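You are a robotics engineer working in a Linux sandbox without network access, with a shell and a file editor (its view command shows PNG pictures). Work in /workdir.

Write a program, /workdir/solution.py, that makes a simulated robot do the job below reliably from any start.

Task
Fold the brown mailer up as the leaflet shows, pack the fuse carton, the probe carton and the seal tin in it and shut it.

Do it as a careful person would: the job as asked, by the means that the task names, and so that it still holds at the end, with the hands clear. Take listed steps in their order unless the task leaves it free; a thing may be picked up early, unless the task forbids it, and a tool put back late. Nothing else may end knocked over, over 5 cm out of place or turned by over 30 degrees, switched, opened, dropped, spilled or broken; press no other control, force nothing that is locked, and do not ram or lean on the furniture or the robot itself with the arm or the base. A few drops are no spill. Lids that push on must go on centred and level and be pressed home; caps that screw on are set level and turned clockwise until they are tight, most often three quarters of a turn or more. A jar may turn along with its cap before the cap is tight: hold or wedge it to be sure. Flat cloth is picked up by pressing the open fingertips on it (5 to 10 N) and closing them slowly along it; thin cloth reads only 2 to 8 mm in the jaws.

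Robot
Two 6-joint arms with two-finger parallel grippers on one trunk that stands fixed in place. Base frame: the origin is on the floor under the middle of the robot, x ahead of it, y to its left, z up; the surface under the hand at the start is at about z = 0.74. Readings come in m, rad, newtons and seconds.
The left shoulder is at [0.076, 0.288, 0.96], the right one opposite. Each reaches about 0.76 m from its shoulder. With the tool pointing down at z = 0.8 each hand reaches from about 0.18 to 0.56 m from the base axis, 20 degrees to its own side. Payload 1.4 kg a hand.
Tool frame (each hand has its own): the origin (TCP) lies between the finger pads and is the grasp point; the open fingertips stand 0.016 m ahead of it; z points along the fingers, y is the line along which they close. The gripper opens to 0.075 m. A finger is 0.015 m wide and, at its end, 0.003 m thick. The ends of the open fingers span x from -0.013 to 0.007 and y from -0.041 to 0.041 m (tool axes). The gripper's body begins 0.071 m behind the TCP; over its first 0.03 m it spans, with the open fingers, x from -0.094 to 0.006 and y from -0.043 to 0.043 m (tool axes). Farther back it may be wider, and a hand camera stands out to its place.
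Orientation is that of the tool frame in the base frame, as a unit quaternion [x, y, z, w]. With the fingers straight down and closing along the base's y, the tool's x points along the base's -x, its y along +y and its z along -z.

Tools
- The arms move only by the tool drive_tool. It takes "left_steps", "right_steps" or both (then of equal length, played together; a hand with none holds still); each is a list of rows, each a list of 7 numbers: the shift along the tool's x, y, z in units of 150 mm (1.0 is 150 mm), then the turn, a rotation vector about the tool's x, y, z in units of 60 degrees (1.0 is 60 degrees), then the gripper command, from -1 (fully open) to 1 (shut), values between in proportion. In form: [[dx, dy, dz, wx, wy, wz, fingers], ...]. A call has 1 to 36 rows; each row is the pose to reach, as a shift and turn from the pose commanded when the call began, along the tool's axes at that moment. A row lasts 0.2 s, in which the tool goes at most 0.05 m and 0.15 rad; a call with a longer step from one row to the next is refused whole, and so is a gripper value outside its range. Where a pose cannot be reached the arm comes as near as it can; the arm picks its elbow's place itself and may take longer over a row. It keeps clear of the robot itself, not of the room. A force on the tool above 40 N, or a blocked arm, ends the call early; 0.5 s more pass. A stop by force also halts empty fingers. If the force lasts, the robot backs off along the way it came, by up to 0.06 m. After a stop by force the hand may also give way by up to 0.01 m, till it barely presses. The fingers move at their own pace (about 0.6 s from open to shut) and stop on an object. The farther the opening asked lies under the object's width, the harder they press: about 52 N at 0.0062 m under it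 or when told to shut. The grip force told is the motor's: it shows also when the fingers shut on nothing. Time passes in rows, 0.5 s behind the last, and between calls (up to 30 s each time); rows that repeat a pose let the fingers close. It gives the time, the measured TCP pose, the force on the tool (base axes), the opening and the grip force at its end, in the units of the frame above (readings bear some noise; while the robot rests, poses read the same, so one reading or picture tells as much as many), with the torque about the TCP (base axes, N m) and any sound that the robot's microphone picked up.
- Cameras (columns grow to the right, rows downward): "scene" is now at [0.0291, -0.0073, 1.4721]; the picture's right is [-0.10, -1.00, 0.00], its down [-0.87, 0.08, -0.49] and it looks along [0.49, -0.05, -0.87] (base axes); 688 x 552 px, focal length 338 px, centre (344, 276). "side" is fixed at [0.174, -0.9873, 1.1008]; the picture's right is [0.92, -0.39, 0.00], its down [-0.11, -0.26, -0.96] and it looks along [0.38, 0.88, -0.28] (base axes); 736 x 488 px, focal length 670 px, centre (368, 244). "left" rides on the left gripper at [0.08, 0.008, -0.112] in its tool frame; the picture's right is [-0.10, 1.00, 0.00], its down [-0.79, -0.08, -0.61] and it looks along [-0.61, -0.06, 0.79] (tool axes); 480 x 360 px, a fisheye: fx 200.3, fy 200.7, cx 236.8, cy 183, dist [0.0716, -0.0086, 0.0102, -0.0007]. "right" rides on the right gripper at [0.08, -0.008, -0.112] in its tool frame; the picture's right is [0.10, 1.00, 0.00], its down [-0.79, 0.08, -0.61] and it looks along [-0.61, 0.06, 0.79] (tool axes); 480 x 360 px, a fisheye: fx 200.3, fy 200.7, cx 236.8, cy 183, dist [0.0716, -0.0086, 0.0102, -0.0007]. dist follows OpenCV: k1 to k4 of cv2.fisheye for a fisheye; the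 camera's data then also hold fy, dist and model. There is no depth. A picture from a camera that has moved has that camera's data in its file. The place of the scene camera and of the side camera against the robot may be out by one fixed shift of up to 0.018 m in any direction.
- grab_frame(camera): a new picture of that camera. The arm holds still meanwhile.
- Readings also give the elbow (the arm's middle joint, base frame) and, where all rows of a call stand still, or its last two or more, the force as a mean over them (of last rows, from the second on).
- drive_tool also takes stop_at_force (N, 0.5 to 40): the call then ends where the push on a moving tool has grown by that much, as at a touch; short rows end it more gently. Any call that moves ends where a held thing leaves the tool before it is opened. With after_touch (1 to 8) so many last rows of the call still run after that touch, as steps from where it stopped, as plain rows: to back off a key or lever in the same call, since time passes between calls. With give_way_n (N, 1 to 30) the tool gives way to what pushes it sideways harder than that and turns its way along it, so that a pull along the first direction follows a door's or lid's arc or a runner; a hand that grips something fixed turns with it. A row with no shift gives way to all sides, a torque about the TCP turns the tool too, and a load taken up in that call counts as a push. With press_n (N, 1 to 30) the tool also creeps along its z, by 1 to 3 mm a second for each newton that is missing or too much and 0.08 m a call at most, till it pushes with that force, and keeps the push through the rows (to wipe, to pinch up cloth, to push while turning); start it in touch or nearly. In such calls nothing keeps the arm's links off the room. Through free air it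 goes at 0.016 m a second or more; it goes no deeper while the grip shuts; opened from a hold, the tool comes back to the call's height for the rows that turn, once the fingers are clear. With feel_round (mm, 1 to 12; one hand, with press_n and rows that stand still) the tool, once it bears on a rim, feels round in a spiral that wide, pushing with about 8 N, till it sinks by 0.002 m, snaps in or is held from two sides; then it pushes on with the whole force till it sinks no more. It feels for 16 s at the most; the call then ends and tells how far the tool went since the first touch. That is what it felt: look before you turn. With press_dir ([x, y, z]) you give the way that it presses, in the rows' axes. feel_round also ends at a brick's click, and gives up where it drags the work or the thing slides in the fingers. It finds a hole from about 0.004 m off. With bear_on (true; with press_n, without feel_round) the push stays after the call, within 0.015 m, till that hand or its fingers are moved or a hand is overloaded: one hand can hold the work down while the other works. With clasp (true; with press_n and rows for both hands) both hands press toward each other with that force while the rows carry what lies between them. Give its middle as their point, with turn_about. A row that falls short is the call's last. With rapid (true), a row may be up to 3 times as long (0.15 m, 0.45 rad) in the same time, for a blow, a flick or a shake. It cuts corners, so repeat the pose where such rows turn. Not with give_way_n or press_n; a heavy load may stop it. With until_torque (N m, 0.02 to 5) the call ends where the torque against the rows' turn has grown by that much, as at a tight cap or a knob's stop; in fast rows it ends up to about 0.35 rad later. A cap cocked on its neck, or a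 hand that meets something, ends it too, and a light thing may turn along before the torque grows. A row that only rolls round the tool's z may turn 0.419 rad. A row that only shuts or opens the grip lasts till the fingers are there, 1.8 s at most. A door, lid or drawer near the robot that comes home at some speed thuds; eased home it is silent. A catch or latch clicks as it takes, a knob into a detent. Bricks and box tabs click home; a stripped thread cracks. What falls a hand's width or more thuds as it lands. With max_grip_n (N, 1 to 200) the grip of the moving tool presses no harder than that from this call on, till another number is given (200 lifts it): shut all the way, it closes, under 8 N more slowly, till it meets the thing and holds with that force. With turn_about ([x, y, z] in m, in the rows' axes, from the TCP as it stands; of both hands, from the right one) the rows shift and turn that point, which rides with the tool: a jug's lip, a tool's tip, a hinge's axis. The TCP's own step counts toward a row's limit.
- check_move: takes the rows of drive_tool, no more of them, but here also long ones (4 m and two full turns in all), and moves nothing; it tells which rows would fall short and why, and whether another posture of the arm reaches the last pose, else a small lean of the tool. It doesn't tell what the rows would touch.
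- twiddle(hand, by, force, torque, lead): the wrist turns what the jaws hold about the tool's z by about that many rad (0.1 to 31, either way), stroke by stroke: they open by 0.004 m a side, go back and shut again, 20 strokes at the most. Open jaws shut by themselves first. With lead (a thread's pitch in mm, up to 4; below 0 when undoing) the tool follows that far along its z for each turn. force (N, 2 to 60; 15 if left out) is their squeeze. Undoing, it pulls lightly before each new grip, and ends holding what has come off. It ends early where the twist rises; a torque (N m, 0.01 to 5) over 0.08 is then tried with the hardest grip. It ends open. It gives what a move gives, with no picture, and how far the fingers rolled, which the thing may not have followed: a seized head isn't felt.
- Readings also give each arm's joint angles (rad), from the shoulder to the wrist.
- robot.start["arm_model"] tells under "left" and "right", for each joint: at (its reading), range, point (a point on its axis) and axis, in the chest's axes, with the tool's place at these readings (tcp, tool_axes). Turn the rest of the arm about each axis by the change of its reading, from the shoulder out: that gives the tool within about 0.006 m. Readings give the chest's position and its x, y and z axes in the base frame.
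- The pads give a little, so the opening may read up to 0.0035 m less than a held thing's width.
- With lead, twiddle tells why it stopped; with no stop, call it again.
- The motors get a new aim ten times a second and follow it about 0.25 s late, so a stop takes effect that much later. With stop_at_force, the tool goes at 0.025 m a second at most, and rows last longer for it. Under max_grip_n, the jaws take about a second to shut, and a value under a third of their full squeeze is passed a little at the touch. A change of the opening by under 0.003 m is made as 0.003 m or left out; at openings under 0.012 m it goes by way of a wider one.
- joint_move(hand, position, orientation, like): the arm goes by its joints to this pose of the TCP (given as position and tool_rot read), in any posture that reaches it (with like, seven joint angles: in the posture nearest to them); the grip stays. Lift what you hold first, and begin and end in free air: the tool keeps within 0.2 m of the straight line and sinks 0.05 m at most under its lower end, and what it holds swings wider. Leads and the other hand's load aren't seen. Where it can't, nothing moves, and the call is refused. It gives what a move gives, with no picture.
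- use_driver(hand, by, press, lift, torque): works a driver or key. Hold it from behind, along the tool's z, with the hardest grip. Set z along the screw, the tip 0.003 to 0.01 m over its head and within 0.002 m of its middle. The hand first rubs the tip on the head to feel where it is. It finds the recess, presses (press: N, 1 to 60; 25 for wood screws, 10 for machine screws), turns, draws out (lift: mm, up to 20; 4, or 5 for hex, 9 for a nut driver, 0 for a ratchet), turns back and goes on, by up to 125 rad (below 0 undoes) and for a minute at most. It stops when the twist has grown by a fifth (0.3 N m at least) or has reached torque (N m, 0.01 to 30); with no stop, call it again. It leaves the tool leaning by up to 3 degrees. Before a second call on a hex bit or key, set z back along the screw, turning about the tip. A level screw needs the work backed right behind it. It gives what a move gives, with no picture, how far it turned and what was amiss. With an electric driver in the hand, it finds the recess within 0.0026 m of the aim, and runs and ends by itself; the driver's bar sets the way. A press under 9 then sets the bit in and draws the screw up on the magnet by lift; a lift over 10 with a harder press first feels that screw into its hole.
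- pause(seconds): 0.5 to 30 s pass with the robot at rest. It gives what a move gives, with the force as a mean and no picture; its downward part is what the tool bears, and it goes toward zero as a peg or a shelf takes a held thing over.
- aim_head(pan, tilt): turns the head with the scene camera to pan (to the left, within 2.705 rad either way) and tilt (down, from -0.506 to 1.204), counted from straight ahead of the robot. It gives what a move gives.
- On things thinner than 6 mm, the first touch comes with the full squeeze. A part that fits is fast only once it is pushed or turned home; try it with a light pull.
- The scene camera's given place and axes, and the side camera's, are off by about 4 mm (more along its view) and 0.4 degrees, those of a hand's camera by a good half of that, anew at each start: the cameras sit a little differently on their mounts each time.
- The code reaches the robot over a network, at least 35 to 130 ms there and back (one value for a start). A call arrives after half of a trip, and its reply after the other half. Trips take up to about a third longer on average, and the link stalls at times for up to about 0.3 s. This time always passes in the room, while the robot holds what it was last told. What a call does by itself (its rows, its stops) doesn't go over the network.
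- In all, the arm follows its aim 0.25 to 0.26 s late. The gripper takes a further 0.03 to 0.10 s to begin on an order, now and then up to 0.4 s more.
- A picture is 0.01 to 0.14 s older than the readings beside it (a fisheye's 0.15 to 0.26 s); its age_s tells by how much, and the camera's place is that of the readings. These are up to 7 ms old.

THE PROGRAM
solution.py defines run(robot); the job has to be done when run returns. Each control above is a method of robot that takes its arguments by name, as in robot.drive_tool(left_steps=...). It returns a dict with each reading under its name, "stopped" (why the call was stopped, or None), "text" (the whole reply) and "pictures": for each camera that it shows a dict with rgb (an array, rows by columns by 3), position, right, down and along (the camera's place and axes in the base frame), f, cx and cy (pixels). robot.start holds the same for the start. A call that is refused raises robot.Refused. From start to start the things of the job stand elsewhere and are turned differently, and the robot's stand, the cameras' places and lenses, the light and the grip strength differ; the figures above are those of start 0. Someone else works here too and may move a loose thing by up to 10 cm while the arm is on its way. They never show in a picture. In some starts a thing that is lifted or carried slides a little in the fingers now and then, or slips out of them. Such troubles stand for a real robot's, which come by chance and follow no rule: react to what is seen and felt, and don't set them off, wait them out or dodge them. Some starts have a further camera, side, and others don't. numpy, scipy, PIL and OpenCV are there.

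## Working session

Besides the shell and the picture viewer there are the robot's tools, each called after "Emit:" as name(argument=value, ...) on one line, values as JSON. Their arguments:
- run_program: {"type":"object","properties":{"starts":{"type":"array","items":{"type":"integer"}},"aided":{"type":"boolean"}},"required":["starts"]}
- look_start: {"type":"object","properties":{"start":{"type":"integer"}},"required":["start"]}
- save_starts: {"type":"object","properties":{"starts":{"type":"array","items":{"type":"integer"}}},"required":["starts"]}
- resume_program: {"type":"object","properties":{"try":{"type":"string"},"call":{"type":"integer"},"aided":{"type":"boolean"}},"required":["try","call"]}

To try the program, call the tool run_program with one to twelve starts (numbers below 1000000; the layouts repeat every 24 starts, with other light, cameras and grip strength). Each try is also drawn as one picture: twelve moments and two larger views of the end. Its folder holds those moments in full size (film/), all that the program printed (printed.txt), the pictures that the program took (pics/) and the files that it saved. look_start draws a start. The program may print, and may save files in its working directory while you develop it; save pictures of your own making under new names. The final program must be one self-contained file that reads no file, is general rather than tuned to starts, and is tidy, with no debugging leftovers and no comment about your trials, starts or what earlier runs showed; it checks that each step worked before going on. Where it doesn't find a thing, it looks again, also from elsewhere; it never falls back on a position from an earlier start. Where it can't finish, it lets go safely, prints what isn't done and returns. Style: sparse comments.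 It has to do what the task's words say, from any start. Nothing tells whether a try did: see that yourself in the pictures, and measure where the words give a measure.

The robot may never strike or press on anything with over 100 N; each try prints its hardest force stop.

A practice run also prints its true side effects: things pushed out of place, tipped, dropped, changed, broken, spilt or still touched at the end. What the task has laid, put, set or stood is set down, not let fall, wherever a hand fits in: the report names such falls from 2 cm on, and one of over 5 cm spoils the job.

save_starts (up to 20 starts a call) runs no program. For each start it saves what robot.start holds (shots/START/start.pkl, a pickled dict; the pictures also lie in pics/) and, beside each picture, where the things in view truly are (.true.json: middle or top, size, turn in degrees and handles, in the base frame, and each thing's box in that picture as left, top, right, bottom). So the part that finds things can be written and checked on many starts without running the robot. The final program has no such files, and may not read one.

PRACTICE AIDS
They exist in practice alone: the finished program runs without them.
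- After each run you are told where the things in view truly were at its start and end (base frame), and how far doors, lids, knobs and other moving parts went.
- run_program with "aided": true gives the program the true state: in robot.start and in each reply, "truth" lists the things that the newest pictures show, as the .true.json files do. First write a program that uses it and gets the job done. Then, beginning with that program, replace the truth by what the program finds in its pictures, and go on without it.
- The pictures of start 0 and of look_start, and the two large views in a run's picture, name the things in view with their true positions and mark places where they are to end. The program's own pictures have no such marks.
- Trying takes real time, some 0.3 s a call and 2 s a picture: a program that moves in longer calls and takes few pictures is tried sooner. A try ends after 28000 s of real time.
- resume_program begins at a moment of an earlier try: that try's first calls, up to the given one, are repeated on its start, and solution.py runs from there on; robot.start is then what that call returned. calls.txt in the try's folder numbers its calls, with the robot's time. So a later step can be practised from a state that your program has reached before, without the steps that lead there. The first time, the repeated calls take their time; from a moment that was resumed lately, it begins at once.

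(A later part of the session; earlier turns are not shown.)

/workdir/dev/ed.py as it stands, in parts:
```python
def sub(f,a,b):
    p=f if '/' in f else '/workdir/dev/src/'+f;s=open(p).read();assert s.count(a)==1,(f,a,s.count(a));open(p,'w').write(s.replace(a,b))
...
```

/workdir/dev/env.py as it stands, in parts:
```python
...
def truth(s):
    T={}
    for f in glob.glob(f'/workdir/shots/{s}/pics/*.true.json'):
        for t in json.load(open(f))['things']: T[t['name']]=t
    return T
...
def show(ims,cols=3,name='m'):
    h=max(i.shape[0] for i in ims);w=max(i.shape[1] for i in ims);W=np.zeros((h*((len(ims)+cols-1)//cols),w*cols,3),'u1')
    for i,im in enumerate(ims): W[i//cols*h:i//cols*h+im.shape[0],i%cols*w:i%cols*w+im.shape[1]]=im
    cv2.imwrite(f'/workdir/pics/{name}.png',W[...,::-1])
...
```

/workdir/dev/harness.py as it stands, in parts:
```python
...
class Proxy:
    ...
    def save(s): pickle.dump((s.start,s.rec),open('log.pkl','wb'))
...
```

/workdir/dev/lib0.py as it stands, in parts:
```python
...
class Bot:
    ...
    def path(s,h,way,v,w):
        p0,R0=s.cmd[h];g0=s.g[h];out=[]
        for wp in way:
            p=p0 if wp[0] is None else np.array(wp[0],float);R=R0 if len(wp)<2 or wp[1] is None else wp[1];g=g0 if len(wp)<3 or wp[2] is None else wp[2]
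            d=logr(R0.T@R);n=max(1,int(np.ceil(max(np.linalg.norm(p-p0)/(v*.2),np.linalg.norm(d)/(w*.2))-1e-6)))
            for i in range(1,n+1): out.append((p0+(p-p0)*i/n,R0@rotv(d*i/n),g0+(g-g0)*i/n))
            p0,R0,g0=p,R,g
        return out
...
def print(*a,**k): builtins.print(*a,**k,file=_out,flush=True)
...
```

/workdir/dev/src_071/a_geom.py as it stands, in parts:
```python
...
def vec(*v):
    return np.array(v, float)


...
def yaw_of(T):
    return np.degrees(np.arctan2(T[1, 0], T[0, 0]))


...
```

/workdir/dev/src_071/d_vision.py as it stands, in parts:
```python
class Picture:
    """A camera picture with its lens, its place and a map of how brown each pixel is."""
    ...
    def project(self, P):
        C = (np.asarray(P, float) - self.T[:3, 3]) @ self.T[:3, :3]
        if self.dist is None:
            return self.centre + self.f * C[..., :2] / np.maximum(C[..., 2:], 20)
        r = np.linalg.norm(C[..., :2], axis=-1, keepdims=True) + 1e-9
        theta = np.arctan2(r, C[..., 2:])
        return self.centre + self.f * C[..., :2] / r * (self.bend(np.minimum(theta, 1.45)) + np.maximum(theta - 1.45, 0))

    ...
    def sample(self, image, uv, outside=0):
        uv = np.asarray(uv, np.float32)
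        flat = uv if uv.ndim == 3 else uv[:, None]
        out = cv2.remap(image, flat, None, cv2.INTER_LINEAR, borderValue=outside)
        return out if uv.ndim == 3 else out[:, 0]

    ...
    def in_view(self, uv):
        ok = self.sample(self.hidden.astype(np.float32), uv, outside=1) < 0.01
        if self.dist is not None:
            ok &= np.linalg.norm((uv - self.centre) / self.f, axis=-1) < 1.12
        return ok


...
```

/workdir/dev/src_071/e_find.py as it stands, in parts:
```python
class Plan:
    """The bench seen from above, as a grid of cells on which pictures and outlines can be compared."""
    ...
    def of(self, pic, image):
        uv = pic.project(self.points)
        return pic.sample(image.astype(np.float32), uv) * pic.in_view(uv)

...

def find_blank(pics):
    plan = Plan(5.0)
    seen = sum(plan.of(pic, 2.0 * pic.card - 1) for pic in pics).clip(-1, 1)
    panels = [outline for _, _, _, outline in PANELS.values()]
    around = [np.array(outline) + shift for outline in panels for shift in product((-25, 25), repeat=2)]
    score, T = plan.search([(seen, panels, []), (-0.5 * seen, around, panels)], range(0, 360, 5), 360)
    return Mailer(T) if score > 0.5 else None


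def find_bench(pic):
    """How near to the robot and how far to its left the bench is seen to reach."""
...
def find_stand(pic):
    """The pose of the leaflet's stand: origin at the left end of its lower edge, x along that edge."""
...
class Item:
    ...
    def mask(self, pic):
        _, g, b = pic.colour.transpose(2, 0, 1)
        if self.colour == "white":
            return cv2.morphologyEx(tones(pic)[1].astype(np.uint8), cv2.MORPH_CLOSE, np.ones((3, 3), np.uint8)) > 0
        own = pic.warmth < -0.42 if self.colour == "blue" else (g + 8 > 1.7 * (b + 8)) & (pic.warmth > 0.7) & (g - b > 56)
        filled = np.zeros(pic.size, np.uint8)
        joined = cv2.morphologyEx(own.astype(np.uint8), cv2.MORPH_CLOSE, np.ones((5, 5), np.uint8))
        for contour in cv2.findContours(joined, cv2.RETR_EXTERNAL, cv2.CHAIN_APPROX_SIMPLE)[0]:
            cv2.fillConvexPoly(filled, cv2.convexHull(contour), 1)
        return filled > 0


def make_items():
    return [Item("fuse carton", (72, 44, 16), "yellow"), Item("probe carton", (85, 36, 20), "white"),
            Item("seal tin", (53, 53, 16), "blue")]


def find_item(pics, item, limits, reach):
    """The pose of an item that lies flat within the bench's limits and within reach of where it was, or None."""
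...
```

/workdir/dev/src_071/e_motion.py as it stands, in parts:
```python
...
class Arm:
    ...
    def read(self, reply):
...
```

View /workdir/runs/071_start188/film.png

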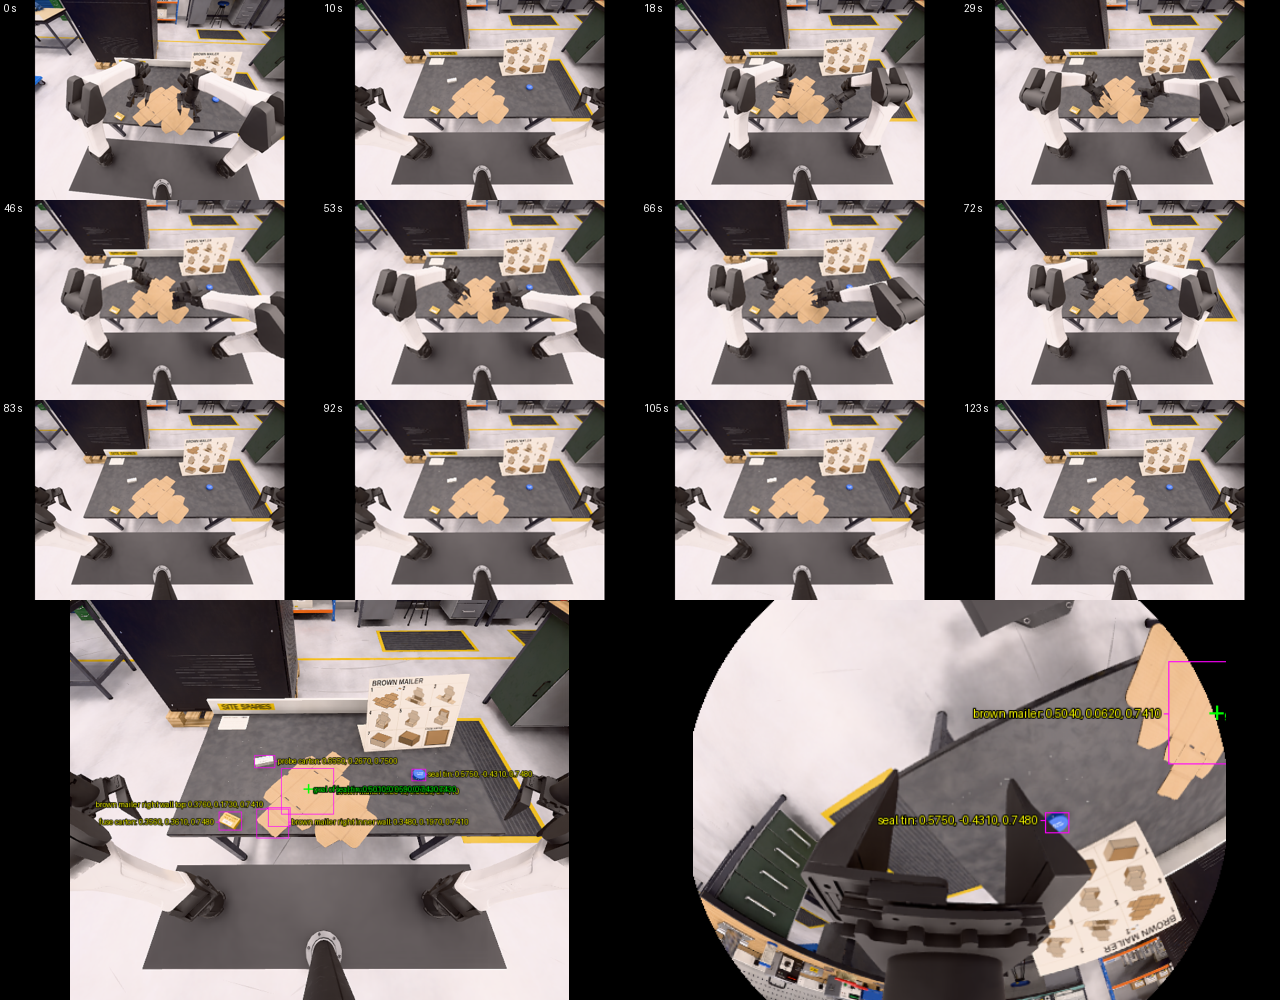

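```bash
cd /workdir/dev; cat src/d_vision.py | sed -n 1,140p; cat env.py; ls; ls /workdir/shots | head -100 | tr '\n' ' '
```

```text
class Picture:
    """A camera picture with its lens, its place and a map of how brown each pixel is."""

    def __init__(self, name, data, cast=None):
        self.name, self.rgb = name, np.asarray(data["rgb"])
        R = Rotation.from_matrix(np.column_stack([data["right"], data["down"], data["along"]])).as_matrix()
        self.T = pose(np.array(data["position"]) * 1000, R)
        self.f = vec(data["f"], data.get("fy", data["f"]))
        self.centre = vec(data["cx"], data["cy"]) - 0.5
        self.dist = np.array(data["dist"]) if data.get("model") == "fisheye" else None
        self.size = self.rgb.shape[:2]
        self.cast = self.colour_cast() if cast is None else cast
        self.colour = cv2.GaussianBlur(self.rgb.astype(np.float32), (0, 0), 0.7) / self.cast
        r, g, b = self.colour.transpose(2, 0, 1)
        self.warmth = np.log((r + 8) / (b + 8))
        self.brown = r - b
        self.card = (self.warmth > 0.2) & (self.warmth < 0.95) & (self.brown > 24) & (g > b) & (r > g)
        self.hidden = np.zeros(self.size, np.uint8)
        self.spread = np.diag(vec(0.8, 0.8, 0.8, 0.003, 0.003, 0.003) ** 2)

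    def colour_cast(self):
        px = cv2.blur(self.rgb.astype(np.float32), (5, 5))[::3, ::3].reshape(-1, 3)
        px = px[(px.min(1) > 25) & (px.max(1) < 245)]
        tint = np.log(px / px[:, 1:2])
        cold = tint[:, 0] - tint[:, 2] <= np.percentile(tint[:, 0] - tint[:, 2], 70)
        middle = np.median(tint[cold], axis=0)
        for _ in range(8):
            apart = np.linalg.norm(tint - middle, axis=1)
            middle = tint[apart < apart.min() + 0.09].mean(0)
        return np.exp(middle).astype(np.float32)

    def bend(self, theta):
        k, t2 = self.dist, theta ** 2
        return theta * (1 + t2 * (k[0] + t2 * (k[1] + t2 * (k[2] + t2 * k[3]))))

    def project(self, P):
        C = (np.asarray(P, float) - self.T[:3, 3]) @ self.T[:3, :3]
        if self.dist is None:
            return self.centre + self.f * C[..., :2] / np.maximum(C[..., 2:], 20)
        r = np.linalg.norm(C[..., :2], axis=-1, keepdims=True) + 1e-9
        theta = np.arctan2(r, C[..., 2:])
        return self.centre + self.f * C[..., :2] / r * (self.bend(np.minimum(theta, 1.45)) + np.maximum(theta - 1.45, 0))

    def on_plane(self, uv, z):
        xy = (np.asarray(uv, float) - self.centre) / self.f
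        if self.dist is not None:
            r = np.linalg.norm(xy, axis=-1, keepdims=True) + 1e-9
            theta = r.copy()
            for _ in range(12):
                theta -= 0.7 * (self.bend(theta) - r)
            xy = xy / r * np.tan(np.minimum(theta, 1.5))
        ray = np.concatenate([xy, np.ones_like(xy[..., :1])], -1) @ self.T[:3, :3].T
        return self.T[:3, 3] + ray * (z - self.T[2, 3]) / ray[..., 2:]

    def sample(self, image, uv, outside=0):
        uv = np.asarray(uv, np.float32)
        flat = uv if uv.ndim == 3 else uv[:, None]
        out = cv2.remap(image, flat, None, cv2.INTER_LINEAR, borderValue=outside)
        return out if uv.ndim == 3 else out[:, 0]

    def fill(self, mask, uv, value=1):
        cv2.fillPoly(mask, [np.round(np.clip(uv, -3000, 3000) * 8).astype(np.int32)], value, shift=3)

    def hide(self, pieces, margin):
        mask = np.zeros(self.size, np.uint8)
        for piece in pieces:
            P = edge_points(piece, 3)
            C = (P - self.T[:3, 3]) @ self.T[:3, :3]
            P = P[C[:, 2] > 0.1 * np.linalg.norm(C, axis=1)]
            if len(P) > 2:
                self.fill(mask, cv2.convexHull(self.project(P).astype(np.float32))[:, 0])
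        self.hidden |= cv2.dilate(mask, cv2.getStructuringElement(cv2.MORPH_ELLIPSE, (2 * margin + 1,) * 2))

    def in_view(self, uv):
        ok = self.sample(self.hidden.astype(np.float32), uv, outside=1) < 0.01
        if self.dist is not None:
            ok &= np.linalg.norm((uv - self.centre) / self.f, axis=-1) < 1.12
        return ok


def draw_mailer(pic, frames):
    mask = np.zeros(pic.size, np.uint8)
    for name, F in frames.items():
        pic.fill(mask, pic.project(apply(F, RIMS[name][1])))
    return mask


def mismatch(pics, box):
    """The number of pixels in which the pictures and the model disagree."""
    frames = box.frames()
    return sum(np.count_nonzero(((draw_mailer(pic, frames) > 0) != pic.card) & (pic.hidden == 0)) for pic in pics)


def relocate(pic, box):
    """The mailer, shifted and turned to where its silhouette covers most of the card in a picture."""
    seen = np.pad(((2 * pic.card.astype(np.float32) - 1) * (pic.hidden == 0))[::2, ::2], 32)
    best = (-np.inf, box)
    for turn in range(-42, 43, 6):
        T = box.T @ pose(R=rot(EZ, turn))
        score = cv2.matchTemplate(seen, draw_mailer(pic, box.but(T=T).frames())[::2, ::2].astype(np.float32), cv2.TM_CCORR)
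        shift = 2 * (vec(*np.unravel_index(score.argmax(), score.shape))[::-1] - 32)
        T[:3, 3] = pic.on_plane(pic.project(T[:3, 3]) + shift, BENCH)
        best = max(best, (score.max(), box.but(T=T)), key=lambda pair: pair[0])
    return best[1]


def outline_points(pic, frames):
    """Points of the mailer's silhouette in a picture: place, panel, pixel and outward direction."""
    P, ahead, beyond, panel = [], [], [], []
    for i, (name, F) in enumerate(frames.items()):
        rim = RIMS[name][0]
        p, t, n = apply(F, rim[:, :3]), rim[:, 3:6] @ F[:3, :3].T, rim[:, 6:] @ F[:3, :3].T
        sight = p - pic.T[:3, 3]
        normal = np.cross(sight, t)
        normal *= np.sign(np.sum(normal * n, axis=1, keepdims=True))
        normal /= np.linalg.norm(normal, axis=1, keepdims=True) + 1e-9
        p = p + HALF * np.sign(normal @ F[:3, 2])[:, None] * F[:3, 2]
        P.append(p)
        ahead.append(p + t)
        beyond.append(p + normal)
        panel.append(np.full(len(p), i))
    P, panel = np.vstack(P), np.concatenate(panel)
    uv = pic.project(P)
    t = pic.project(np.vstack(ahead)) - uv
    length = np.linalg.norm(t, axis=1) + 1e-9
    n = t[:, ::-1] * (1, -1) / length[:, None]
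    n *= np.sign(np.sum(n * (pic.project(np.vstack(beyond)) - uv), axis=1, keepdims=True))
    mask = draw_mailer(pic, frames).astype(np.float32)
    ok = (pic.sample(mask, uv + 2 * n) < 0.3) & (pic.sample(mask, uv + 4.5 * n) < 0.3)
    ok &= pic.in_view(uv) & pic.in_view(uv + 3 * n) & pic.in_view(uv - 3 * n)
    return P[ok], panel[ok], uv[ok], n[ok], np.minimum(length[ok] * 5 / 3, 1.0)


def find_edges(pic, uv, n, reach):
    """How far along n, in pixels, the card really ends; NaN where no edge shows."""
    s = np.arange(-reach - 3, reach + 3.1, 0.5)
    where = uv[:, None] + s[None, :, None] * n[:, None]
    profile = pic.sample(pic.brown, where)
import sys,glob,pickle,json,os,time
for _f in sorted(glob.glob('/workdir/dev/src/*.py')): exec(compile(open(_f).read(),_f,'exec'))
np.set_printoptions(precision=1,suppress=True,linewidth=200)
def start(s): return pickle.load(open(f'/workdir/shots/{s}/start.pkl','rb'))
def truth(s):
    T={}
    for f in glob.glob(f'/workdir/shots/{s}/pics/*.true.json'):
        for t in json.load(open(f))['things']: T[t['name']]=t
    return T
SHORT={'front wall':'front','back wall':'back','lid':'lid','tuck flap':'tuck'}
for _s,_t in(('right','+'),('left','-')):
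    for _a,_b in(('front ear','front_ear'),('back ear','back_ear'),('lid wing','wing'),('outer wall','outer'),('wall top','top'),('inner wall','inner')): SHORT[_s+' '+_a]=_b+_t
def true_box(things):
    if isinstance(things,list): things={t['name']:t for t in things}
    b=things['brown mailer'];parts={SHORT[n[13:]]:t for n,t in things.items() if n[13:] in SHORT}
    M=Mailer(np.eye(4),{k:t['now'] for k,t in parts.items()});F=M.frames()
    A=[vec(0,0,1.5)];B=[np.array(b['centre'])*1000]
    for k,t in parts.items():
        if all(a in parts for a in lineage(k)[:-1]) or not any(abs(t['now'])>1 for t in parts.values()):
            pt=crease_line(k)[0].copy()
            if 'ear' in k: pt[1]=96.2*(1 if 'back' in k else -1)
            if 'wing' in k: pt[1]=187.9
            A.append(apply(F[k],pt));B.append(np.array(t['pivot'])*1000)
    A=np.array(A)[:,:2];B=np.array(B)[:,:2];a,c=A-A.mean(0),B-B.mean(0)
    yaw=np.degrees(np.arctan2(np.sum(a[:,0]*c[:,1]-a[:,1]*c[:,0]),np.sum(a*c))) if len(A)>3 else b['yaw']
    t=B.mean(0)-rot(EZ,yaw)[:2,:2]@A.mean(0);M.T=flat_pose(*t,yaw);M.known=set(parts);M.tilt=b['tilt'];return M
def overlay(pic,box,k=2,full=False):
    im=cv2.resize((255*(pic.rgb/255)**.75).astype('u1'),None,fx=k,fy=k,interpolation=cv2.INTER_CUBIC)
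    cs,_=cv2.findContours(cv2.resize(pic.hidden,None,fx=k,fy=k,interpolation=0),cv2.RETR_LIST,cv2.CHAIN_APPROX_SIMPLE);cv2.drawContours(im,cs,-1,(0,160,255),1)
    if box is None: return im
    if full:
        for n,F in box.frames().items(): cv2.polylines(im,[np.round((pic.project(apply(F,RIMS[n][1]))+.5)*k-.5).astype(np.int32)],True,(255,255,0),1)
    P,pa,uv,n,w=outline_points(pic,box.frames())
    if len(P):
        d=find_edges(pic,uv,n,2)
        for p,e in zip(uv,d): cv2.circle(im,tuple(np.round((p+.5)*k-.5).astype(int)),1,(0,255,0) if abs(e)<1.5 else (255,0,0),-1)
    return im
def show(ims,cols=3,name='m'):
    h=max(i.shape[0] for i in ims);w=max(i.shape[1] for i in ims);W=np.zeros((h*((len(ims)+cols-1)//cols),w*cols,3),'u1')
    for i,im in enumerate(ims): W[i//cols*h:i//cols*h+im.shape[0],i%cols*w:i%cols*w+im.shape[1]]=im
    cv2.imwrite(f'/workdir/pics/{name}.png',W[...,::-1])
def read_pose(r,h): return pose(np.array(r[h+'_position'])*1000,Rotation.from_quat(r[h+'_tool_rot']).as_matrix())
__pycache__
build.py
devsol.py
e.sh
ed.py
env.py
f.sh
final.py
final_067.py
final_070.py
final_071.py
geo.py
harness.py
kin.py
lib0.py
mk.sh
mm.py
mock.py
mockfinal.py
mont.py
o.sh
o2.sh
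o_close.py
o_front.py
o_press.py
o_roll.py
o_roll2.py
o_side.py
old_break_top.txt
opt.py
pry.py
seatlog.py
seatsol.py
seattry.py
sec.py
src
src_0230
src_0410
src_070
src_071
src_0720
src_0800
src_1400
src_1500
src_1800
src_1900
stands.json
stiff.py
t.py
t_cal.py
t_cal2.py
t_cal3.py
t_find.py
t_fit.py
t_lag.py
t_learn.py
t_outline.py
t_starts.py
table.py
which.txt
0 1 10 11 12 13 14 15 16 17 18 19 2 20 21 22 23 3 4 5 6 7 8 9 
```

```bash
cd /workdir/runs/071_start188; cat pics/050_scene.json; python3 -c "
from PIL import Image
import numpy as np
im=Image.open('pics/050_scene.png').convert('RGB')
a=np.array(im)
ims=[im.crop((180,270,260,330)).resize((640,480),Image.NEAREST)]
im2=Image.open('pics/062_left.png').convert('RGB')
o=Image.new('RGB',(1280,480)); o.paste(ims[0],(0,0)); o.paste(im2.resize((640,480)),(640,0)); o.save('/workdir/pics/m.png')
np.set_printoptions(linewidth=250)
for c in range(3): print(a[292:316:2,205:237:2,c])
"
```

```text
{"position": [0.03, -0.0001, 1.4727], "right": [-0.0011, -1.0, 0.0], "down": [-0.8676, 0.001, -0.4972], "along": [0.4972, -0.0006, -0.8676], "f": 279.1, "cx": 344.0, "cy": 276.0, "age_s": 0.038}[[127 129 132 134 117 201 125 136 123 125 126 131 134 129 128 130]
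 [130 131 127 125 255 255 255 215 117 127 128 128 129 128 132 138]
 [133 133 129 255 247 213 196 255 255 247 118 122 126 121 137 134]
 [135 132 255 255 223 255 255 215 243 255 255 254 101 119 131 136]
 [135 194 255 255 255 255 199 255 255 226 188 255 255 255 108 130]
 [118 255 255 252 255 245 255 255 239 255 255 199 253 255 255 133]
 [255 255 242 255 245 255 255 243 255 254 255 246 255 255 154 170]
 [127 229 255 255 255 219 254 255 255 248 255 244 255 224 172 115]
 [130 122 126 215 255 255 254 204 255 255 252 255 255 167 123 112]
 [125 123 121 103 106 165 254 255 255 243 253 255 157 166 106 118]
 [133 126 117 104 104 112 110 195 255 255 255 180 169 111 101 120]
 [127 125 121 117 103 109 111 126 134 219 255 176  97 106 100 127]]
[[120 121 123 123 103 184 110 124 113 116 116 123 126 121 120 122]
 [122 123 117 108 244 239 244 195 103 116 118 120 121 120 123 130]
 [124 123 115 244 216 176 161 240 239 227 103 110 117 112 128 125]
 [124 118 240 231 187 231 221 177 210 233 238 231  84 107 122 126]
 [125 173 229 230 231 219 164 231 224 189 152 241 241 240  92 119]
 [104 237 228 235 255 223 227 239 205 224 221 162 221 236 243 110]
 [251 228 222 255 238 251 255 222 226 215 221 208 224 237 115 140]
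 [109 201 236 255 255 210 245 255 255 224 226 210 230 185 133  96]
 [120 106 103 186 233 255 247 199 252 255 226 228 236 126  97 101]
 [117 114 111  89  86 137 232 255 255 221 226 238 117 135  93 109]
 [124 117 108  96  93  98  87 168 237 229 233 141 134  93  92 113]
 [120 118 113 109  94 100 101 112 112 189 219 136  74  96  92 118]]
[[119 120 123 120  72 142  90 119 111 114 116 121 124 120 118 120]
 [121 120 114  78 173 162 179 151  78 108 116 118 119 118 121 128]
 [122 120  99 188 135  86  72 158 170 178  75  98 113 110 125 123]
 [122 104 187 157 100 143 132  87 126 153 165 174  53  97 118 124]
 [117 129 158 158 151 131  79 156 143  97  65 163 172 185  60 111]
 [ 72 170 158 186 222 164 153 167 123 135 130  72 135 161 162  71]
 [190 154 163 237 231 237 227 170 154 124 124 114 142 152  12  77]
 [ 78 134 169 225 243 203 239 243 229 167 143 124 154  82  38  65]
 [116  90  58 117 174 225 233 194 244 220 159 155 145  21  45  95]
 [114 111 105  72  44  74 172 226 231 164 156 151   9  64  79 106]
 [122 116 105  93  90  82  46 103 168 155 152  37  49  69  89 110]
 [118 115 110 107  92  97  96  96  72 117 117  33  35  91  90 116]]
```

View /workdir/pics/m.png

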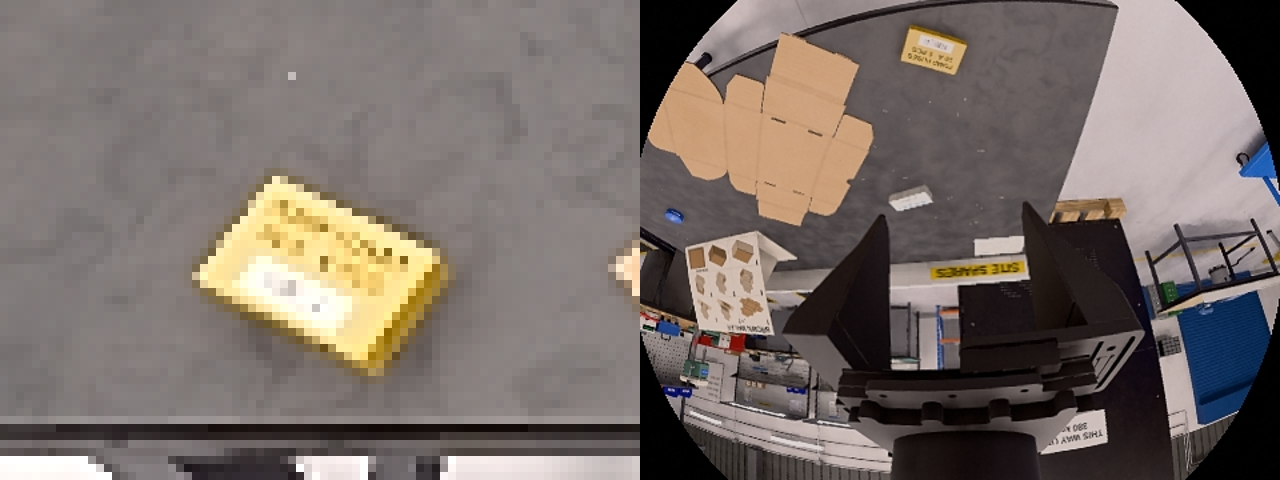

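```bash
cd /workdir/dev; cat src/f_eyes.py | sed -n 1,120p; cat > /tmp/y0.py <<'EOF'
exec(open('/workdir/dev/env.py').read())
from PIL import Image
def load(run,name,cast=None):
    d=json.load(open(f'{run}/pics/{name}.json')); d['rgb']=np.array(Image.open(f'{run}/pics/{name}.png').convert('RGB')); return Picture(name[4:],d,cast)
run='/workdir/runs/071_start188'
p=load(run,'050_scene'); print(p.cast, find_bench(p), find_stand(p)[:3,3])
it=make_items()[0]
ims=[]
for n in ('050_scene','054_left','062_left','070_left'):
    q=load(run,n); m=it.mask(q); print(n,q.cast,m.sum())
    T=find_item([q],it,((300,860),(-600,600)),np.inf); print(None if T is None else (T[:3,3],yaw_of(T)))
    uv=q.project(vec(356,361,756)); print(uv,q.in_view(uv[None]))
    u,v=uv.astype(int); print(q.colour[v-3:v+4:3,u-6:u+7:6].reshape(-1,3) if 0<u<q.size[1] and 0<v<q.size[0] else None)
    im=q.rgb.copy(); im[m]=(255,0,255); ims.append(im)
show(ims,2)
EOF
python3 /tmp/y0.py
```

```text
class Eyes:
    """Takes pictures, and learns from them how far the joints' readings and the cameras' places are off."""

    def __init__(self, rig):
        self.rig = rig
        arm = np.r_[np.radians([1.2, 1.0, 1.2, 2.5, 2.5, 3.0]), 2.5, 2.5, 2.5, 0.004, 0.004, 0.004]
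        self.errors = np.zeros(30)
        self.cov = np.diag(np.r_[arm, arm, 10, 10, 10, 0.007, 0.007, 0.007] ** 2)

    def picture(self, name):
        pic = Picture(name, self.rig.robot.grab_frame(camera=name)["pictures"][name])
        pic.given = pic.T.copy()
        self.place(pic)
        for arm in self.rig.arms.values():
            pieces = arm.shape().pieces()
            pic.hide(pieces[:3] if arm.name == name else pieces, 3 if name in (arm.name, "scene") else 5)
        pic.hide([PLATE], 3)
        return pic

    def place(self, pic):
        pic.gain = np.zeros((6, 30))
        if pic.name == "scene":
            R = pic.given[:3, :3]
            pic.T = pose(pic.given[:3, 3] + self.errors[24:27], R @ expm(self.errors[27:]))
            pic.gain[:, 24:] = block_diag(np.eye(3), R)
            pic.spread = np.diag(vec(0.3, 0.3, 0.3, 0.0004, 0.0004, 0.0004) ** 2)
            return
        arm, k = self.rig.arms[pic.name], 12 * HANDS.index(pic.name)
        q = arm.chain.ik(pic.given @ inv(arm.mount))
        q = arm.read_q if q is None else q
        T, J = arm.chain.jacobian(q + arm.error(q, arm.load()), arm.mount[:3, 3])
        pic.T = T @ arm.mount @ pose(self.errors[k + 6:k + 9], expm(self.errors[k + 9:k + 12]))
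        pic.gain[:, k:k + 12] = np.hstack([J, block_diag(pic.T[:3, :3], pic.T[:3, :3])])

    def learn(self, pics, box, shift=15.0):
        """Fits the flat blank in pictures taken at one moment and refines the calibration by it."""
        A = np.vstack([pic.gain for pic in pics])
        S = A @ self.cov @ A.T + 2 * block_diag(*[pic.spread for pic in pics])
        wide = np.sqrt(S.diagonal().reshape(-1, 6)[:, 3:].max()) > 0.02
        fitted = fit_mailer(pics, box, shift, reach=(25, 20, 14, 10, 7, 5, 3, 3, 2)[0 if wide else 3:], spread=S)
        good = [pic for pic in pics if pic.match > 0.8]
        if len(good) < len(pics):
            for pic in good:
                self.place(pic)
            return self.learn(good, box, shift) if good else None
        K = self.cov @ A.T @ np.linalg.inv(S)
        self.errors = self.errors + K @ fitted.camera_shift
        self.cov = self.cov - K @ (S - fitted.camera_cov) @ K.T
        for k, arm in enumerate(self.rig.arms.values()):
            before = arm.T
            arm.offset = self.errors[12 * k:12 * k + 6]
            arm.aim = arm.aim.but(T=arm.T @ inv(before) @ arm.aim.T)
        return fitted

    def doubt(self, arm, q):
        """How far off the fingertips may be in this posture, in mm."""
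        k = 12 * HANDS.index(arm.name)
        J = arm.chain.jacobian(q, TIP)[1][:3]
        return np.sqrt(np.trace(J @ self.cov[k:k + 6, k:k + 6] @ J.T))
[1.1 1.  1. ] (np.float64(292.0), np.float64(576.0)) [ 717.5 -215.   740. ]
050_scene [1.1 1.  1. ] 8854
None
[214.8 301.8] [ True]
[[151.9 145.4 112.2]
 [229.7 212.2 124. ]
 [201.  181.7  97.1]
 [235.8 229.5 164.1]
 [229.6 221.3 154.4]
 [226.7 216.8 141.7]
 [236.9 228.3 160.4]
 [236.4 245.3 234.1]
 [228.1 219.8 160. ]]
054_left [1.1 1.  1. ] 540
None
[397.4  54.3] [ True]
[[179.8 159.7  96.9]
 [155.1 144.  105.8]
 [ 88.6  87.   85.9]
 [166.3 153.3 110.2]
 [ 88.1  82.6  74. ]
 [ 86.4  85.6  85.5]
 [ 87.9  84.5  77.9]
 [ 84.7  83.2  83.5]
 [ 83.7  83.4  84.5]]
062_left [1.1 1.  1. ] 798
None
[224.3  35.5] [ True]
[[192.4 195.7 193.7]
 [172.6 173.1 168.8]
 [198.2 199.1 182.8]
 [197.4 195.7 177.1]
 [165.2 164.5 159.1]
 [185.2 189.  186.1]
 [181.9 162.2 103.7]
 [191.3 181.5 144.2]
 [196.9 199.4 187. ]]
070_left [1.1 1.  1. ] 411
None
[312.2 -18.1] [False]
None
```

```bash
cd /workdir/dev; ls /workdir/runs | tail -62 | tr '\n' ' '; cat > /tmp/y1.py <<'EOF'
exec(open('/workdir/dev/env.py').read())
from PIL import Image
def load(run,name,cast=None):
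    d=json.load(open(f'{run}/pics/{name}.json')); d['rgb']=np.array(Image.open(f'{run}/pics/{name}.png').convert('RGB')); return Picture(name[4:],d,cast)
np.set_printoptions(precision=2)
for run in sorted(glob.glob('/workdir/runs/067_*')+glob.glob('/workdir/runs/070_*')+glob.glob('/workdir/runs/071_*')):
    s=int(run.split('start')[1]); t=truth(s%24)
    names=sorted(os.path.basename(f)[:-4] for f in glob.glob(run+'/pics/*_scene.png'))
    p=load(run,names[1]); c=np.array(t['fuse carton']['centre'])*1000; b=np.array(t['brown mailer']['centre'])*1000
    def px(c,rad,z):
        P=np.array([(c[0]+x,c[1]+y,z) for x in np.arange(-rad,rad+1,3) for y in np.arange(-rad,rad+1,3)])
        return p.sample(p.colour,p.project(P))
    f=px(c,28,756); k=px(b,50,742)
    f=f[(f[:,0]-f[:,2])>np.percentile(f[:,0]-f[:,2],60)]
    h=lambda q:(q[:,1]-q[:,2])/(q[:,0]-q[:,2])
    print(s,p.cast.round(2),'fuse',np.median(f,0).round(),np.percentile(h(f),[10,50]).round(2),'card',np.median(k,0).round(),np.percentile(h(k),[50,99]).round(2))
EOF
python3 /tmp/y1.py
```

```text
058_start11 059_start11 060_start11 061_start11 062_start11 063_start11 064_start1 064_start10 064_start13 064_start14 064_start20 064_start21 064_start22 064_start23 064_start3 064_start5 064_start6 064_start7 065_start5 066_start5 067_start120 067_start122 067_start124 067_start128 067_start129 067_start131 067_start132 067_start135 067_start136 067_start137 067_start138 067_start139 068_start124 068_start128 068_start129 068_start136 068_start137 069_start137 070_start145 070_start147 070_start149 070_start150 070_start151 070_start154 070_start157 070_start158 070_start164 070_start165 070_start166 070_start167 071_start168 071_start170 071_start171 071_start176 071_start177 071_start178 071_start179 071_start182 071_start184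 071_start185 071_start187 071_start188 120 [1.04 1.   0.97] fuse [180. 153.  54.] [0.77 0.79] card [184. 156. 114.] [0.6  0.62]
122 [1.01 1.   1.1 ] fuse [236. 217.  86.] [0.84 0.89] card [237. 200. 144.] [0.6  0.63]
124 [1.11 1.   0.94] fuse [209. 183.  83.] [0.79 0.8 ] card [209. 180. 133.] [0.61 0.63]
128 [1.11 1.   0.95] fuse [204. 176.  55.] [0.79 0.8 ] card [172. 146. 105.] [0.61 0.63]
129 [0.94 1.   1.1 ] fuse [249. 215.  98.] [0.75 0.76] card [232. 193. 140.] [0.58 0.6 ]
131 [1.08 1.   1.03] fuse [200. 172.  67.] [0.78 0.79] card [183. 157. 113.] [0.62 0.63]
132 [1.03 1.   1.05] fuse [220. 192.  74.] [0.78 0.79] card [198. 168. 121.] [0.61 0.63]
135 [1.01 1.   1.03] fuse [226. 197.  66.] [0.78 0.8 ] card [211. 177. 128.] [0.59 0.61]
136 [1.01 1.   1.09] fuse [226. 193.  84.] [0.76 0.77] card [227. 192. 141.] [0.6  0.61]
137 [1.04 1.   1.02] fuse [228. 197.  79.] [0.78 0.79] card [226. 192. 140.] [0.6  0.62]
138 [1.04 1.   0.98] fuse [206. 178.  71.] [0.77 0.78] card [204. 173. 127.] [0.59 0.61]
139 [0.94 1.   1.09] fuse [222. 181.  69.] [0.72 0.73] card [169. 137.  96.] [0.56 0.58]
145 [1.08 1.   1.04] fuse [212. 187.  77.] [0.78 0.8 ] card [191. 163. 117.] [0.62 0.63]
147 [0.94 1.   1.18] fuse [245. 205.  89.] [0.74 0.75] card [222. 185. 132.] [0.58 0.59]
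149 [0.95 1.   1.08] fuse [235. 193.  68.] [0.74 0.75] card [190. 156. 111.] [0.57 0.59]
150 [1.06 1.   1.  ] fuse [224. 195.  90.] [0.77 0.78] card [206. 174. 128.] [0.6  0.62]
151 [1.11 1.   0.95] fuse [214. 192. 109.] [0.78 0.79] card [190. 164. 121.] [0.63 0.64]
154 [1.   1.   1.01] fuse [225. 192.  72.] [0.76 0.77] card [195. 163. 118.] [0.59 0.6 ]
157 [1.   1.   1.01] fuse [223. 189.  85.] [0.75 0.76] card [211. 178. 131.] [0.59 0.6 ]
158 [1.   1.   1.04] fuse [224. 191.  81.] [0.76 0.77] card [208. 175. 128.] [0.59 0.6 ]
164 [1.   1.   1.09] fuse [232. 198.  87.] [0.75 0.76] card [224. 188. 136.] [0.59 0.6 ]
165 [1.02 1.   1.09] fuse [214. 182.  67.] [0.77 0.78] card [189. 159. 114.] [0.6  0.62]
166 [1.08 1.   0.96] fuse [214. 201. 121.] [0.77 0.83] card [232. 200. 154.] [0.59 0.61]
167 [1.05 1.   1.01] fuse [203. 174.  51.] [0.79 0.8 ] card [186. 160. 116.] [0.63 0.64]
168 [0.96 1.   1.15] fuse [236. 200.  85.] [0.74 0.75] card [217. 180. 130.] [0.57 0.58]
170 [1.05 1.   1.02] fuse [208. 179.  85.] [0.75 0.76] card [196. 167. 123.] [0.6  0.62]
171 [1.   1.   1.13] fuse [221. 187.  79.] [0.75 0.76] card [203. 171. 123.] [0.59 0.61]
176 [1.03 1.   1.03] fuse [218. 186.  74.] [0.76 0.77] card [185. 157. 113.] [0.6  0.61]
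177 [1.08 1.   0.95] fuse [211. 184.  91.] [0.76 0.78] card [207. 177. 132.] [0.6  0.62]
178 [1.03 1.   1.09] fuse [229. 210.  80.] [0.83 0.87] card [215. 180. 128.] [0.59 0.61]
179 [1.06 1.   1.01] fuse [214. 195.  84.] [0.81 0.84] card [211. 178. 130.] [0.6  0.61]
182 [1.02 1.   1.06] fuse [227. 199. 108.] [0.76 0.76] card [225. 193. 143.] [0.6  0.61]
184 [1.04 1.   1.11] fuse [216. 188.  62.] [0.8  0.81] card [200. 168. 120.] [0.61 0.62]
185 [0.99 1.   1.08] fuse [231. 197.  86.] [0.74 0.76] card [229. 192. 140.] [0.58 0.61]
187 [1.07 1.   0.94] fuse [224. 200.  97.] [0.79 0.81] card [198. 169. 124.] [0.61 0.63]
188 [1.06 1.   1.  ] fuse [230. 218. 137.] [0.82 0.86] card [239. 208. 161.] [0.6  0.61]
```

```bash
cd /workdir/dev; nproc; cat > /tmp/y2.py <<'EOF'
exec(open('/workdir/dev/env.py').read())
from PIL import Image
from multiprocessing import Pool
cv2.setNumThreads(1)
def load(run,name,cast=None):
    d=json.load(open(f'{run}/pics/{name}.json')); d['rgb']=np.array(Image.open(f'{run}/pics/{name}.png').convert('RGB')); return Picture(name[4:],d,cast)
def old(pic):
    r,g,b=pic.colour.transpose(2,0,1)
    return (g + 8 > 1.7 * (b + 8)) & (pic.warmth > 0.7) & (g - b > 56)
def pale(pic):
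    r,g,b=pic.colour.transpose(2,0,1)
    hue,depth=(g-b)/np.maximum(pic.brown,1),(g+8)/(b+8)
    h,d=np.median(hue[pic.card]),np.median(depth[pic.card])
    return (hue>h+0.11)&(depth>1.06*d)&(g-b>48)&(pic.warmth>0.3),h,d
def job(a):
    run,n=a
    p=load(run,n); o=old(p); w,h,d=pale(p)
    plan=Plan(3.0,13,(200,760),(-450,650))
    O=plan.of(p,o)>0.5; W=plan.of(p,w)>0.5
    extra=W&~(cv2.dilate(O.astype('u1'),np.ones((15,15),'u1'))>0)
    return run[-12:],n,int(O.sum()),int(W.sum()),int(extra.sum()),round(float(h),2),round(float(d),2)
jobs=[]
for run in sorted(glob.glob('/workdir/runs/067_*')+glob.glob('/workdir/runs/070_*')+glob.glob('/workdir/runs/071_*')):
    names=sorted(os.path.basename(f)[:-4] for f in glob.glob(run+'/pics/*.png') if 'side' not in f)
    jobs+=[(run,n) for n in names[3::4]]
print(len(jobs))
with Pool(3) as P: R=P.map(job,jobs,chunksize=10)
pickle.dump(R,open('/tmp/y2.pkl','wb'))
for r in sorted(R,key=lambda r:-r[4])[:40]: print(r)
for cam in ('scene','left','right'):
    A=np.array([r[2:] for r in R if r[1].endswith(cam)]); np.set_printoptions(precision=2)
    print(cam,len(A)); print(np.percentile(A,[0,1,50,90,99,100],axis=0))
EOF
time OMP_NUM_THREADS=1 timeout 200 python3 /tmp/y2.py
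```

```text
2
1538
('070_start158', '310_right', 0, 184, 184, 0.59, 1.36)
('071_start176', '324_right', 233, 727, 180, 0.6, 1.36)
('071_start185', '177_right', 0, 165, 165, 0.58, 1.33)
('071_start176', '306_right', 144, 555, 144, 0.59, 1.36)
('071_start182', '220_right', 104, 433, 141, 0.6, 1.36)
('067_start138', '282_right', 356, 724, 140, 0.59, 1.31)
('067_start129', '012_right', 365, 713, 124, 0.58, 1.33)
('067_start139', '405_right', 132, 288, 119, 0.58, 1.49)
('067_start128', '299_right', 435, 818, 108, 0.59, 1.33)
('071_start188', '005_scene', 42, 279, 93, 0.61, 1.29)
('067_start138', '298_right', 330, 674, 91, 0.59, 1.34)
('070_start167', '303_right', 1049, 1578, 90, 0.61, 1.42)
('070_start166', '049_scene', 100, 315, 82, 0.6, 1.3)
('070_start166', '054_scene', 102, 314, 82, 0.6, 1.3)
('070_start166', '005_scene', 101, 314, 81, 0.6, 1.29)
('070_start166', '103_scene', 100, 311, 80, 0.6, 1.3)
('070_start158', '012_right', 0, 78, 78, 0.59, 1.33)
('071_start170', '220_right', 34, 172, 78, 0.61, 1.36)
('070_start166', '195_scene', 81, 275, 72, 0.61, 1.34)
('070_start166', '150_scene', 100, 285, 71, 0.61, 1.32)
('071_start182', '012_right', 0, 71, 71, 0.6, 1.32)
('070_start150', '052_right', 12, 84, 70, 0.59, 1.32)
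('070_start166', '245_scene', 98, 280, 70, 0.62, 1.33)
('070_start149', '159_right', 430, 711, 54, 0.57, 1.37)
('071_start171', '216_right', 17, 163, 47, 0.59, 1.38)
('070_start166', '120_scene', 85, 239, 46, 0.61, 1.32)
('070_start166', '463_scene', 86, 203, 43, 0.63, 1.46)
('067_start128', '314_right', 249, 465, 42, 0.71, 1.23)
('070_start145', '076_right', 0, 41, 41, 0.6, 1.35)
('067_start139', '013_right', 192, 322, 37, 0.58, 1.37)
('071_start176', '149_right', 174, 317, 37, 0.61, 1.33)
('070_start164', '278_right', 0, 35, 35, 0.75, 1.43)
('070_start166', '439_scene', 98, 191, 35, 0.63, 1.46)
('070_start166', '494_scene', 89, 173, 30, 0.63, 1.49)
('070_start166', '038_right', 165, 277, 29, 0.65, 1.21)
('071_start188', '012_right', 213, 467, 29, 0.6, 1.31)
('067_start135', '273_right', 15, 192, 28, 0.59, 1.37)
('067_start131', '305_right', 7, 97, 27, 0.62, 1.39)
('067_start128', '146_right', 217, 318, 26, 0.6, 1.31)
('070_start164', '245_right', 1166, 1590, 26, 0.58, 1.43)
scene 882
[[  0.     0.     0.     0.56   1.29]
 [  0.     0.     0.     0.56   1.32]
 [280.   308.     0.     0.61   1.42]
 [327.   374.9    0.     0.63   1.54]
 [372.19 410.19  43.57   0.64   1.59]
 [377.   423.    93.     0.66   1.62]]
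left 375
[[   0.      0.      0.      0.54    1.18]
 [   0.      0.      0.      0.55    1.25]
 [   0.      0.      0.      0.59    1.4 ]
 [ 313.6   335.      0.      0.62    1.57]
 [1657.84 1693.98    2.      0.76    1.72]
 [3316.   3401.      9.      0.79    1.74]]
right 281
[[   0.      0.      0.      0.55    1.21]
 [   0.      0.      0.      0.56    1.23]
 [   1.     16.      0.      0.6     1.37]
 [ 468.    724.     26.      0.62    1.56]
 [1144.4  1475.6   148.2     0.72    1.73]
 [1402.   1848.    184.      0.91    1.85]]
real	0m37.520s
user	1m3.131s
sys	0m9.579s
```

```bash
cd /workdir/dev; cat > /tmp/e1.py <<'EOF'
exec(open('ed.py').read())
sub('e_find.py','''        _, g, b = pic.colour.transpose(2, 0, 1)
        if self.colour == "white":''','''        if self.colour == "white":''')
sub('e_find.py','''(g + 8 > 1.7 * (b + 8)) & (pic.warmth > 0.7) & (g - b > 56)''','''yellow(pic)''')
sub('e_find.py','''def find_blank(pics):''','''def yellow(pic):
    """Which pixels are a deep yellow, or a pale one that is still clearly yellower than the card."""
    _, g, b = pic.colour.transpose(2, 0, 1)
    hue, depth = (g - b) / np.maximum(pic.brown, 1), (g + 8) / (b + 8)
    card_hue, card_depth = (np.median(hue[pic.card]), np.median(depth[pic.card])) if pic.card.any() else (0.6, 1.4)
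    deep = (depth > 1.7) & (pic.warmth > 0.7) & (g - b > 56)
    pale = (hue > min(card_hue, 0.64) + 0.11) & (depth > 1.06 * card_depth) & (g - b > 48) & (pic.warmth > 0.3)
    return deep | pale


def find_blank(pics):''')
EOF
cat ed.py; python3 /tmp/e1.py; diff -r src src_071
cat > /tmp/y3.py <<'EOF'
exec(open('/workdir/dev/env.py').read())
from PIL import Image
def load(run,name,cast=None):
    d=json.load(open(f'{run}/pics/{name}.json')); d['rgb']=np.array(Image.open(f'{run}/pics/{name}.png').convert('RGB')); return Picture(name[4:],d,cast)
it=make_items()[0]; ims=[]
for run,n in (('070_start158','310_right'),('071_start176','324_right'),('071_start185','177_right'),('067_start139','405_right'),('071_start188','005_scene'),('070_start166','463_scene'),('071_start188','062_left'),('071_start188','054_left'),('070_start166','439_scene')):
    q=load('/workdir/runs/'+run,n); m=it.mask(q); im=q.rgb.copy(); im[m]=(im[m]*0.4+np.array((255,0,255))*0.6).astype('u1')
    ims.append(im[100:460,100:580] if 'scene' in n else im)
show(ims,3)
EOF
python3 /tmp/y3.py
```

```text
def sub(f,a,b):
    p=f if '/' in f else '/workdir/dev/src/'+f;s=open(p).read();assert s.count(a)==1,(f,a,s.count(a));open(p,'w').write(s.replace(a,b))
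def cut(f,a,z,b):
    p=f if '/' in f else '/workdir/dev/src/'+f;s=open(p).read();assert s.count(a)==1,(f,a,s.count(a));i=s.index(a);j=s.index(z,i) if z else len(s);open(p,'w').write(s[:i]+b+s[j:])
diff -r src/e_find.py src_071/e_find.py
50,59d49
< def yellow(pic):
<     """Which pixels are a deep yellow, or a pale one that is still clearly yellower than the card."""
<     _, g, b = pic.colour.transpose(2, 0, 1)
<     hue, depth = (g - b) / np.maximum(pic.brown, 1), (g + 8) / (b + 8)
<     card_hue, card_depth = (np.median(hue[pic.card]), np.median(depth[pic.card])) if pic.card.any() else (0.6, 1.4)
<     deep = (depth > 1.7) & (pic.warmth > 0.7) & (g - b > 56)
<     pale = (hue > min(card_hue, 0.64) + 0.11) & (depth > 1.06 * card_depth) & (g - b > 48) & (pic.warmth > 0.3)
<     return deep | pale
< 
< 
138a129
>         _, g, b = pic.colour.transpose(2, 0, 1)
141c132
<         own = pic.warmth < -0.42 if self.colour == "blue" else yellow(pic)
---
>         own = pic.warmth < -0.42 if self.colour == "blue" else (g + 8 > 1.7 * (b + 8)) & (pic.warmth > 0.7) & (g - b > 56)
```

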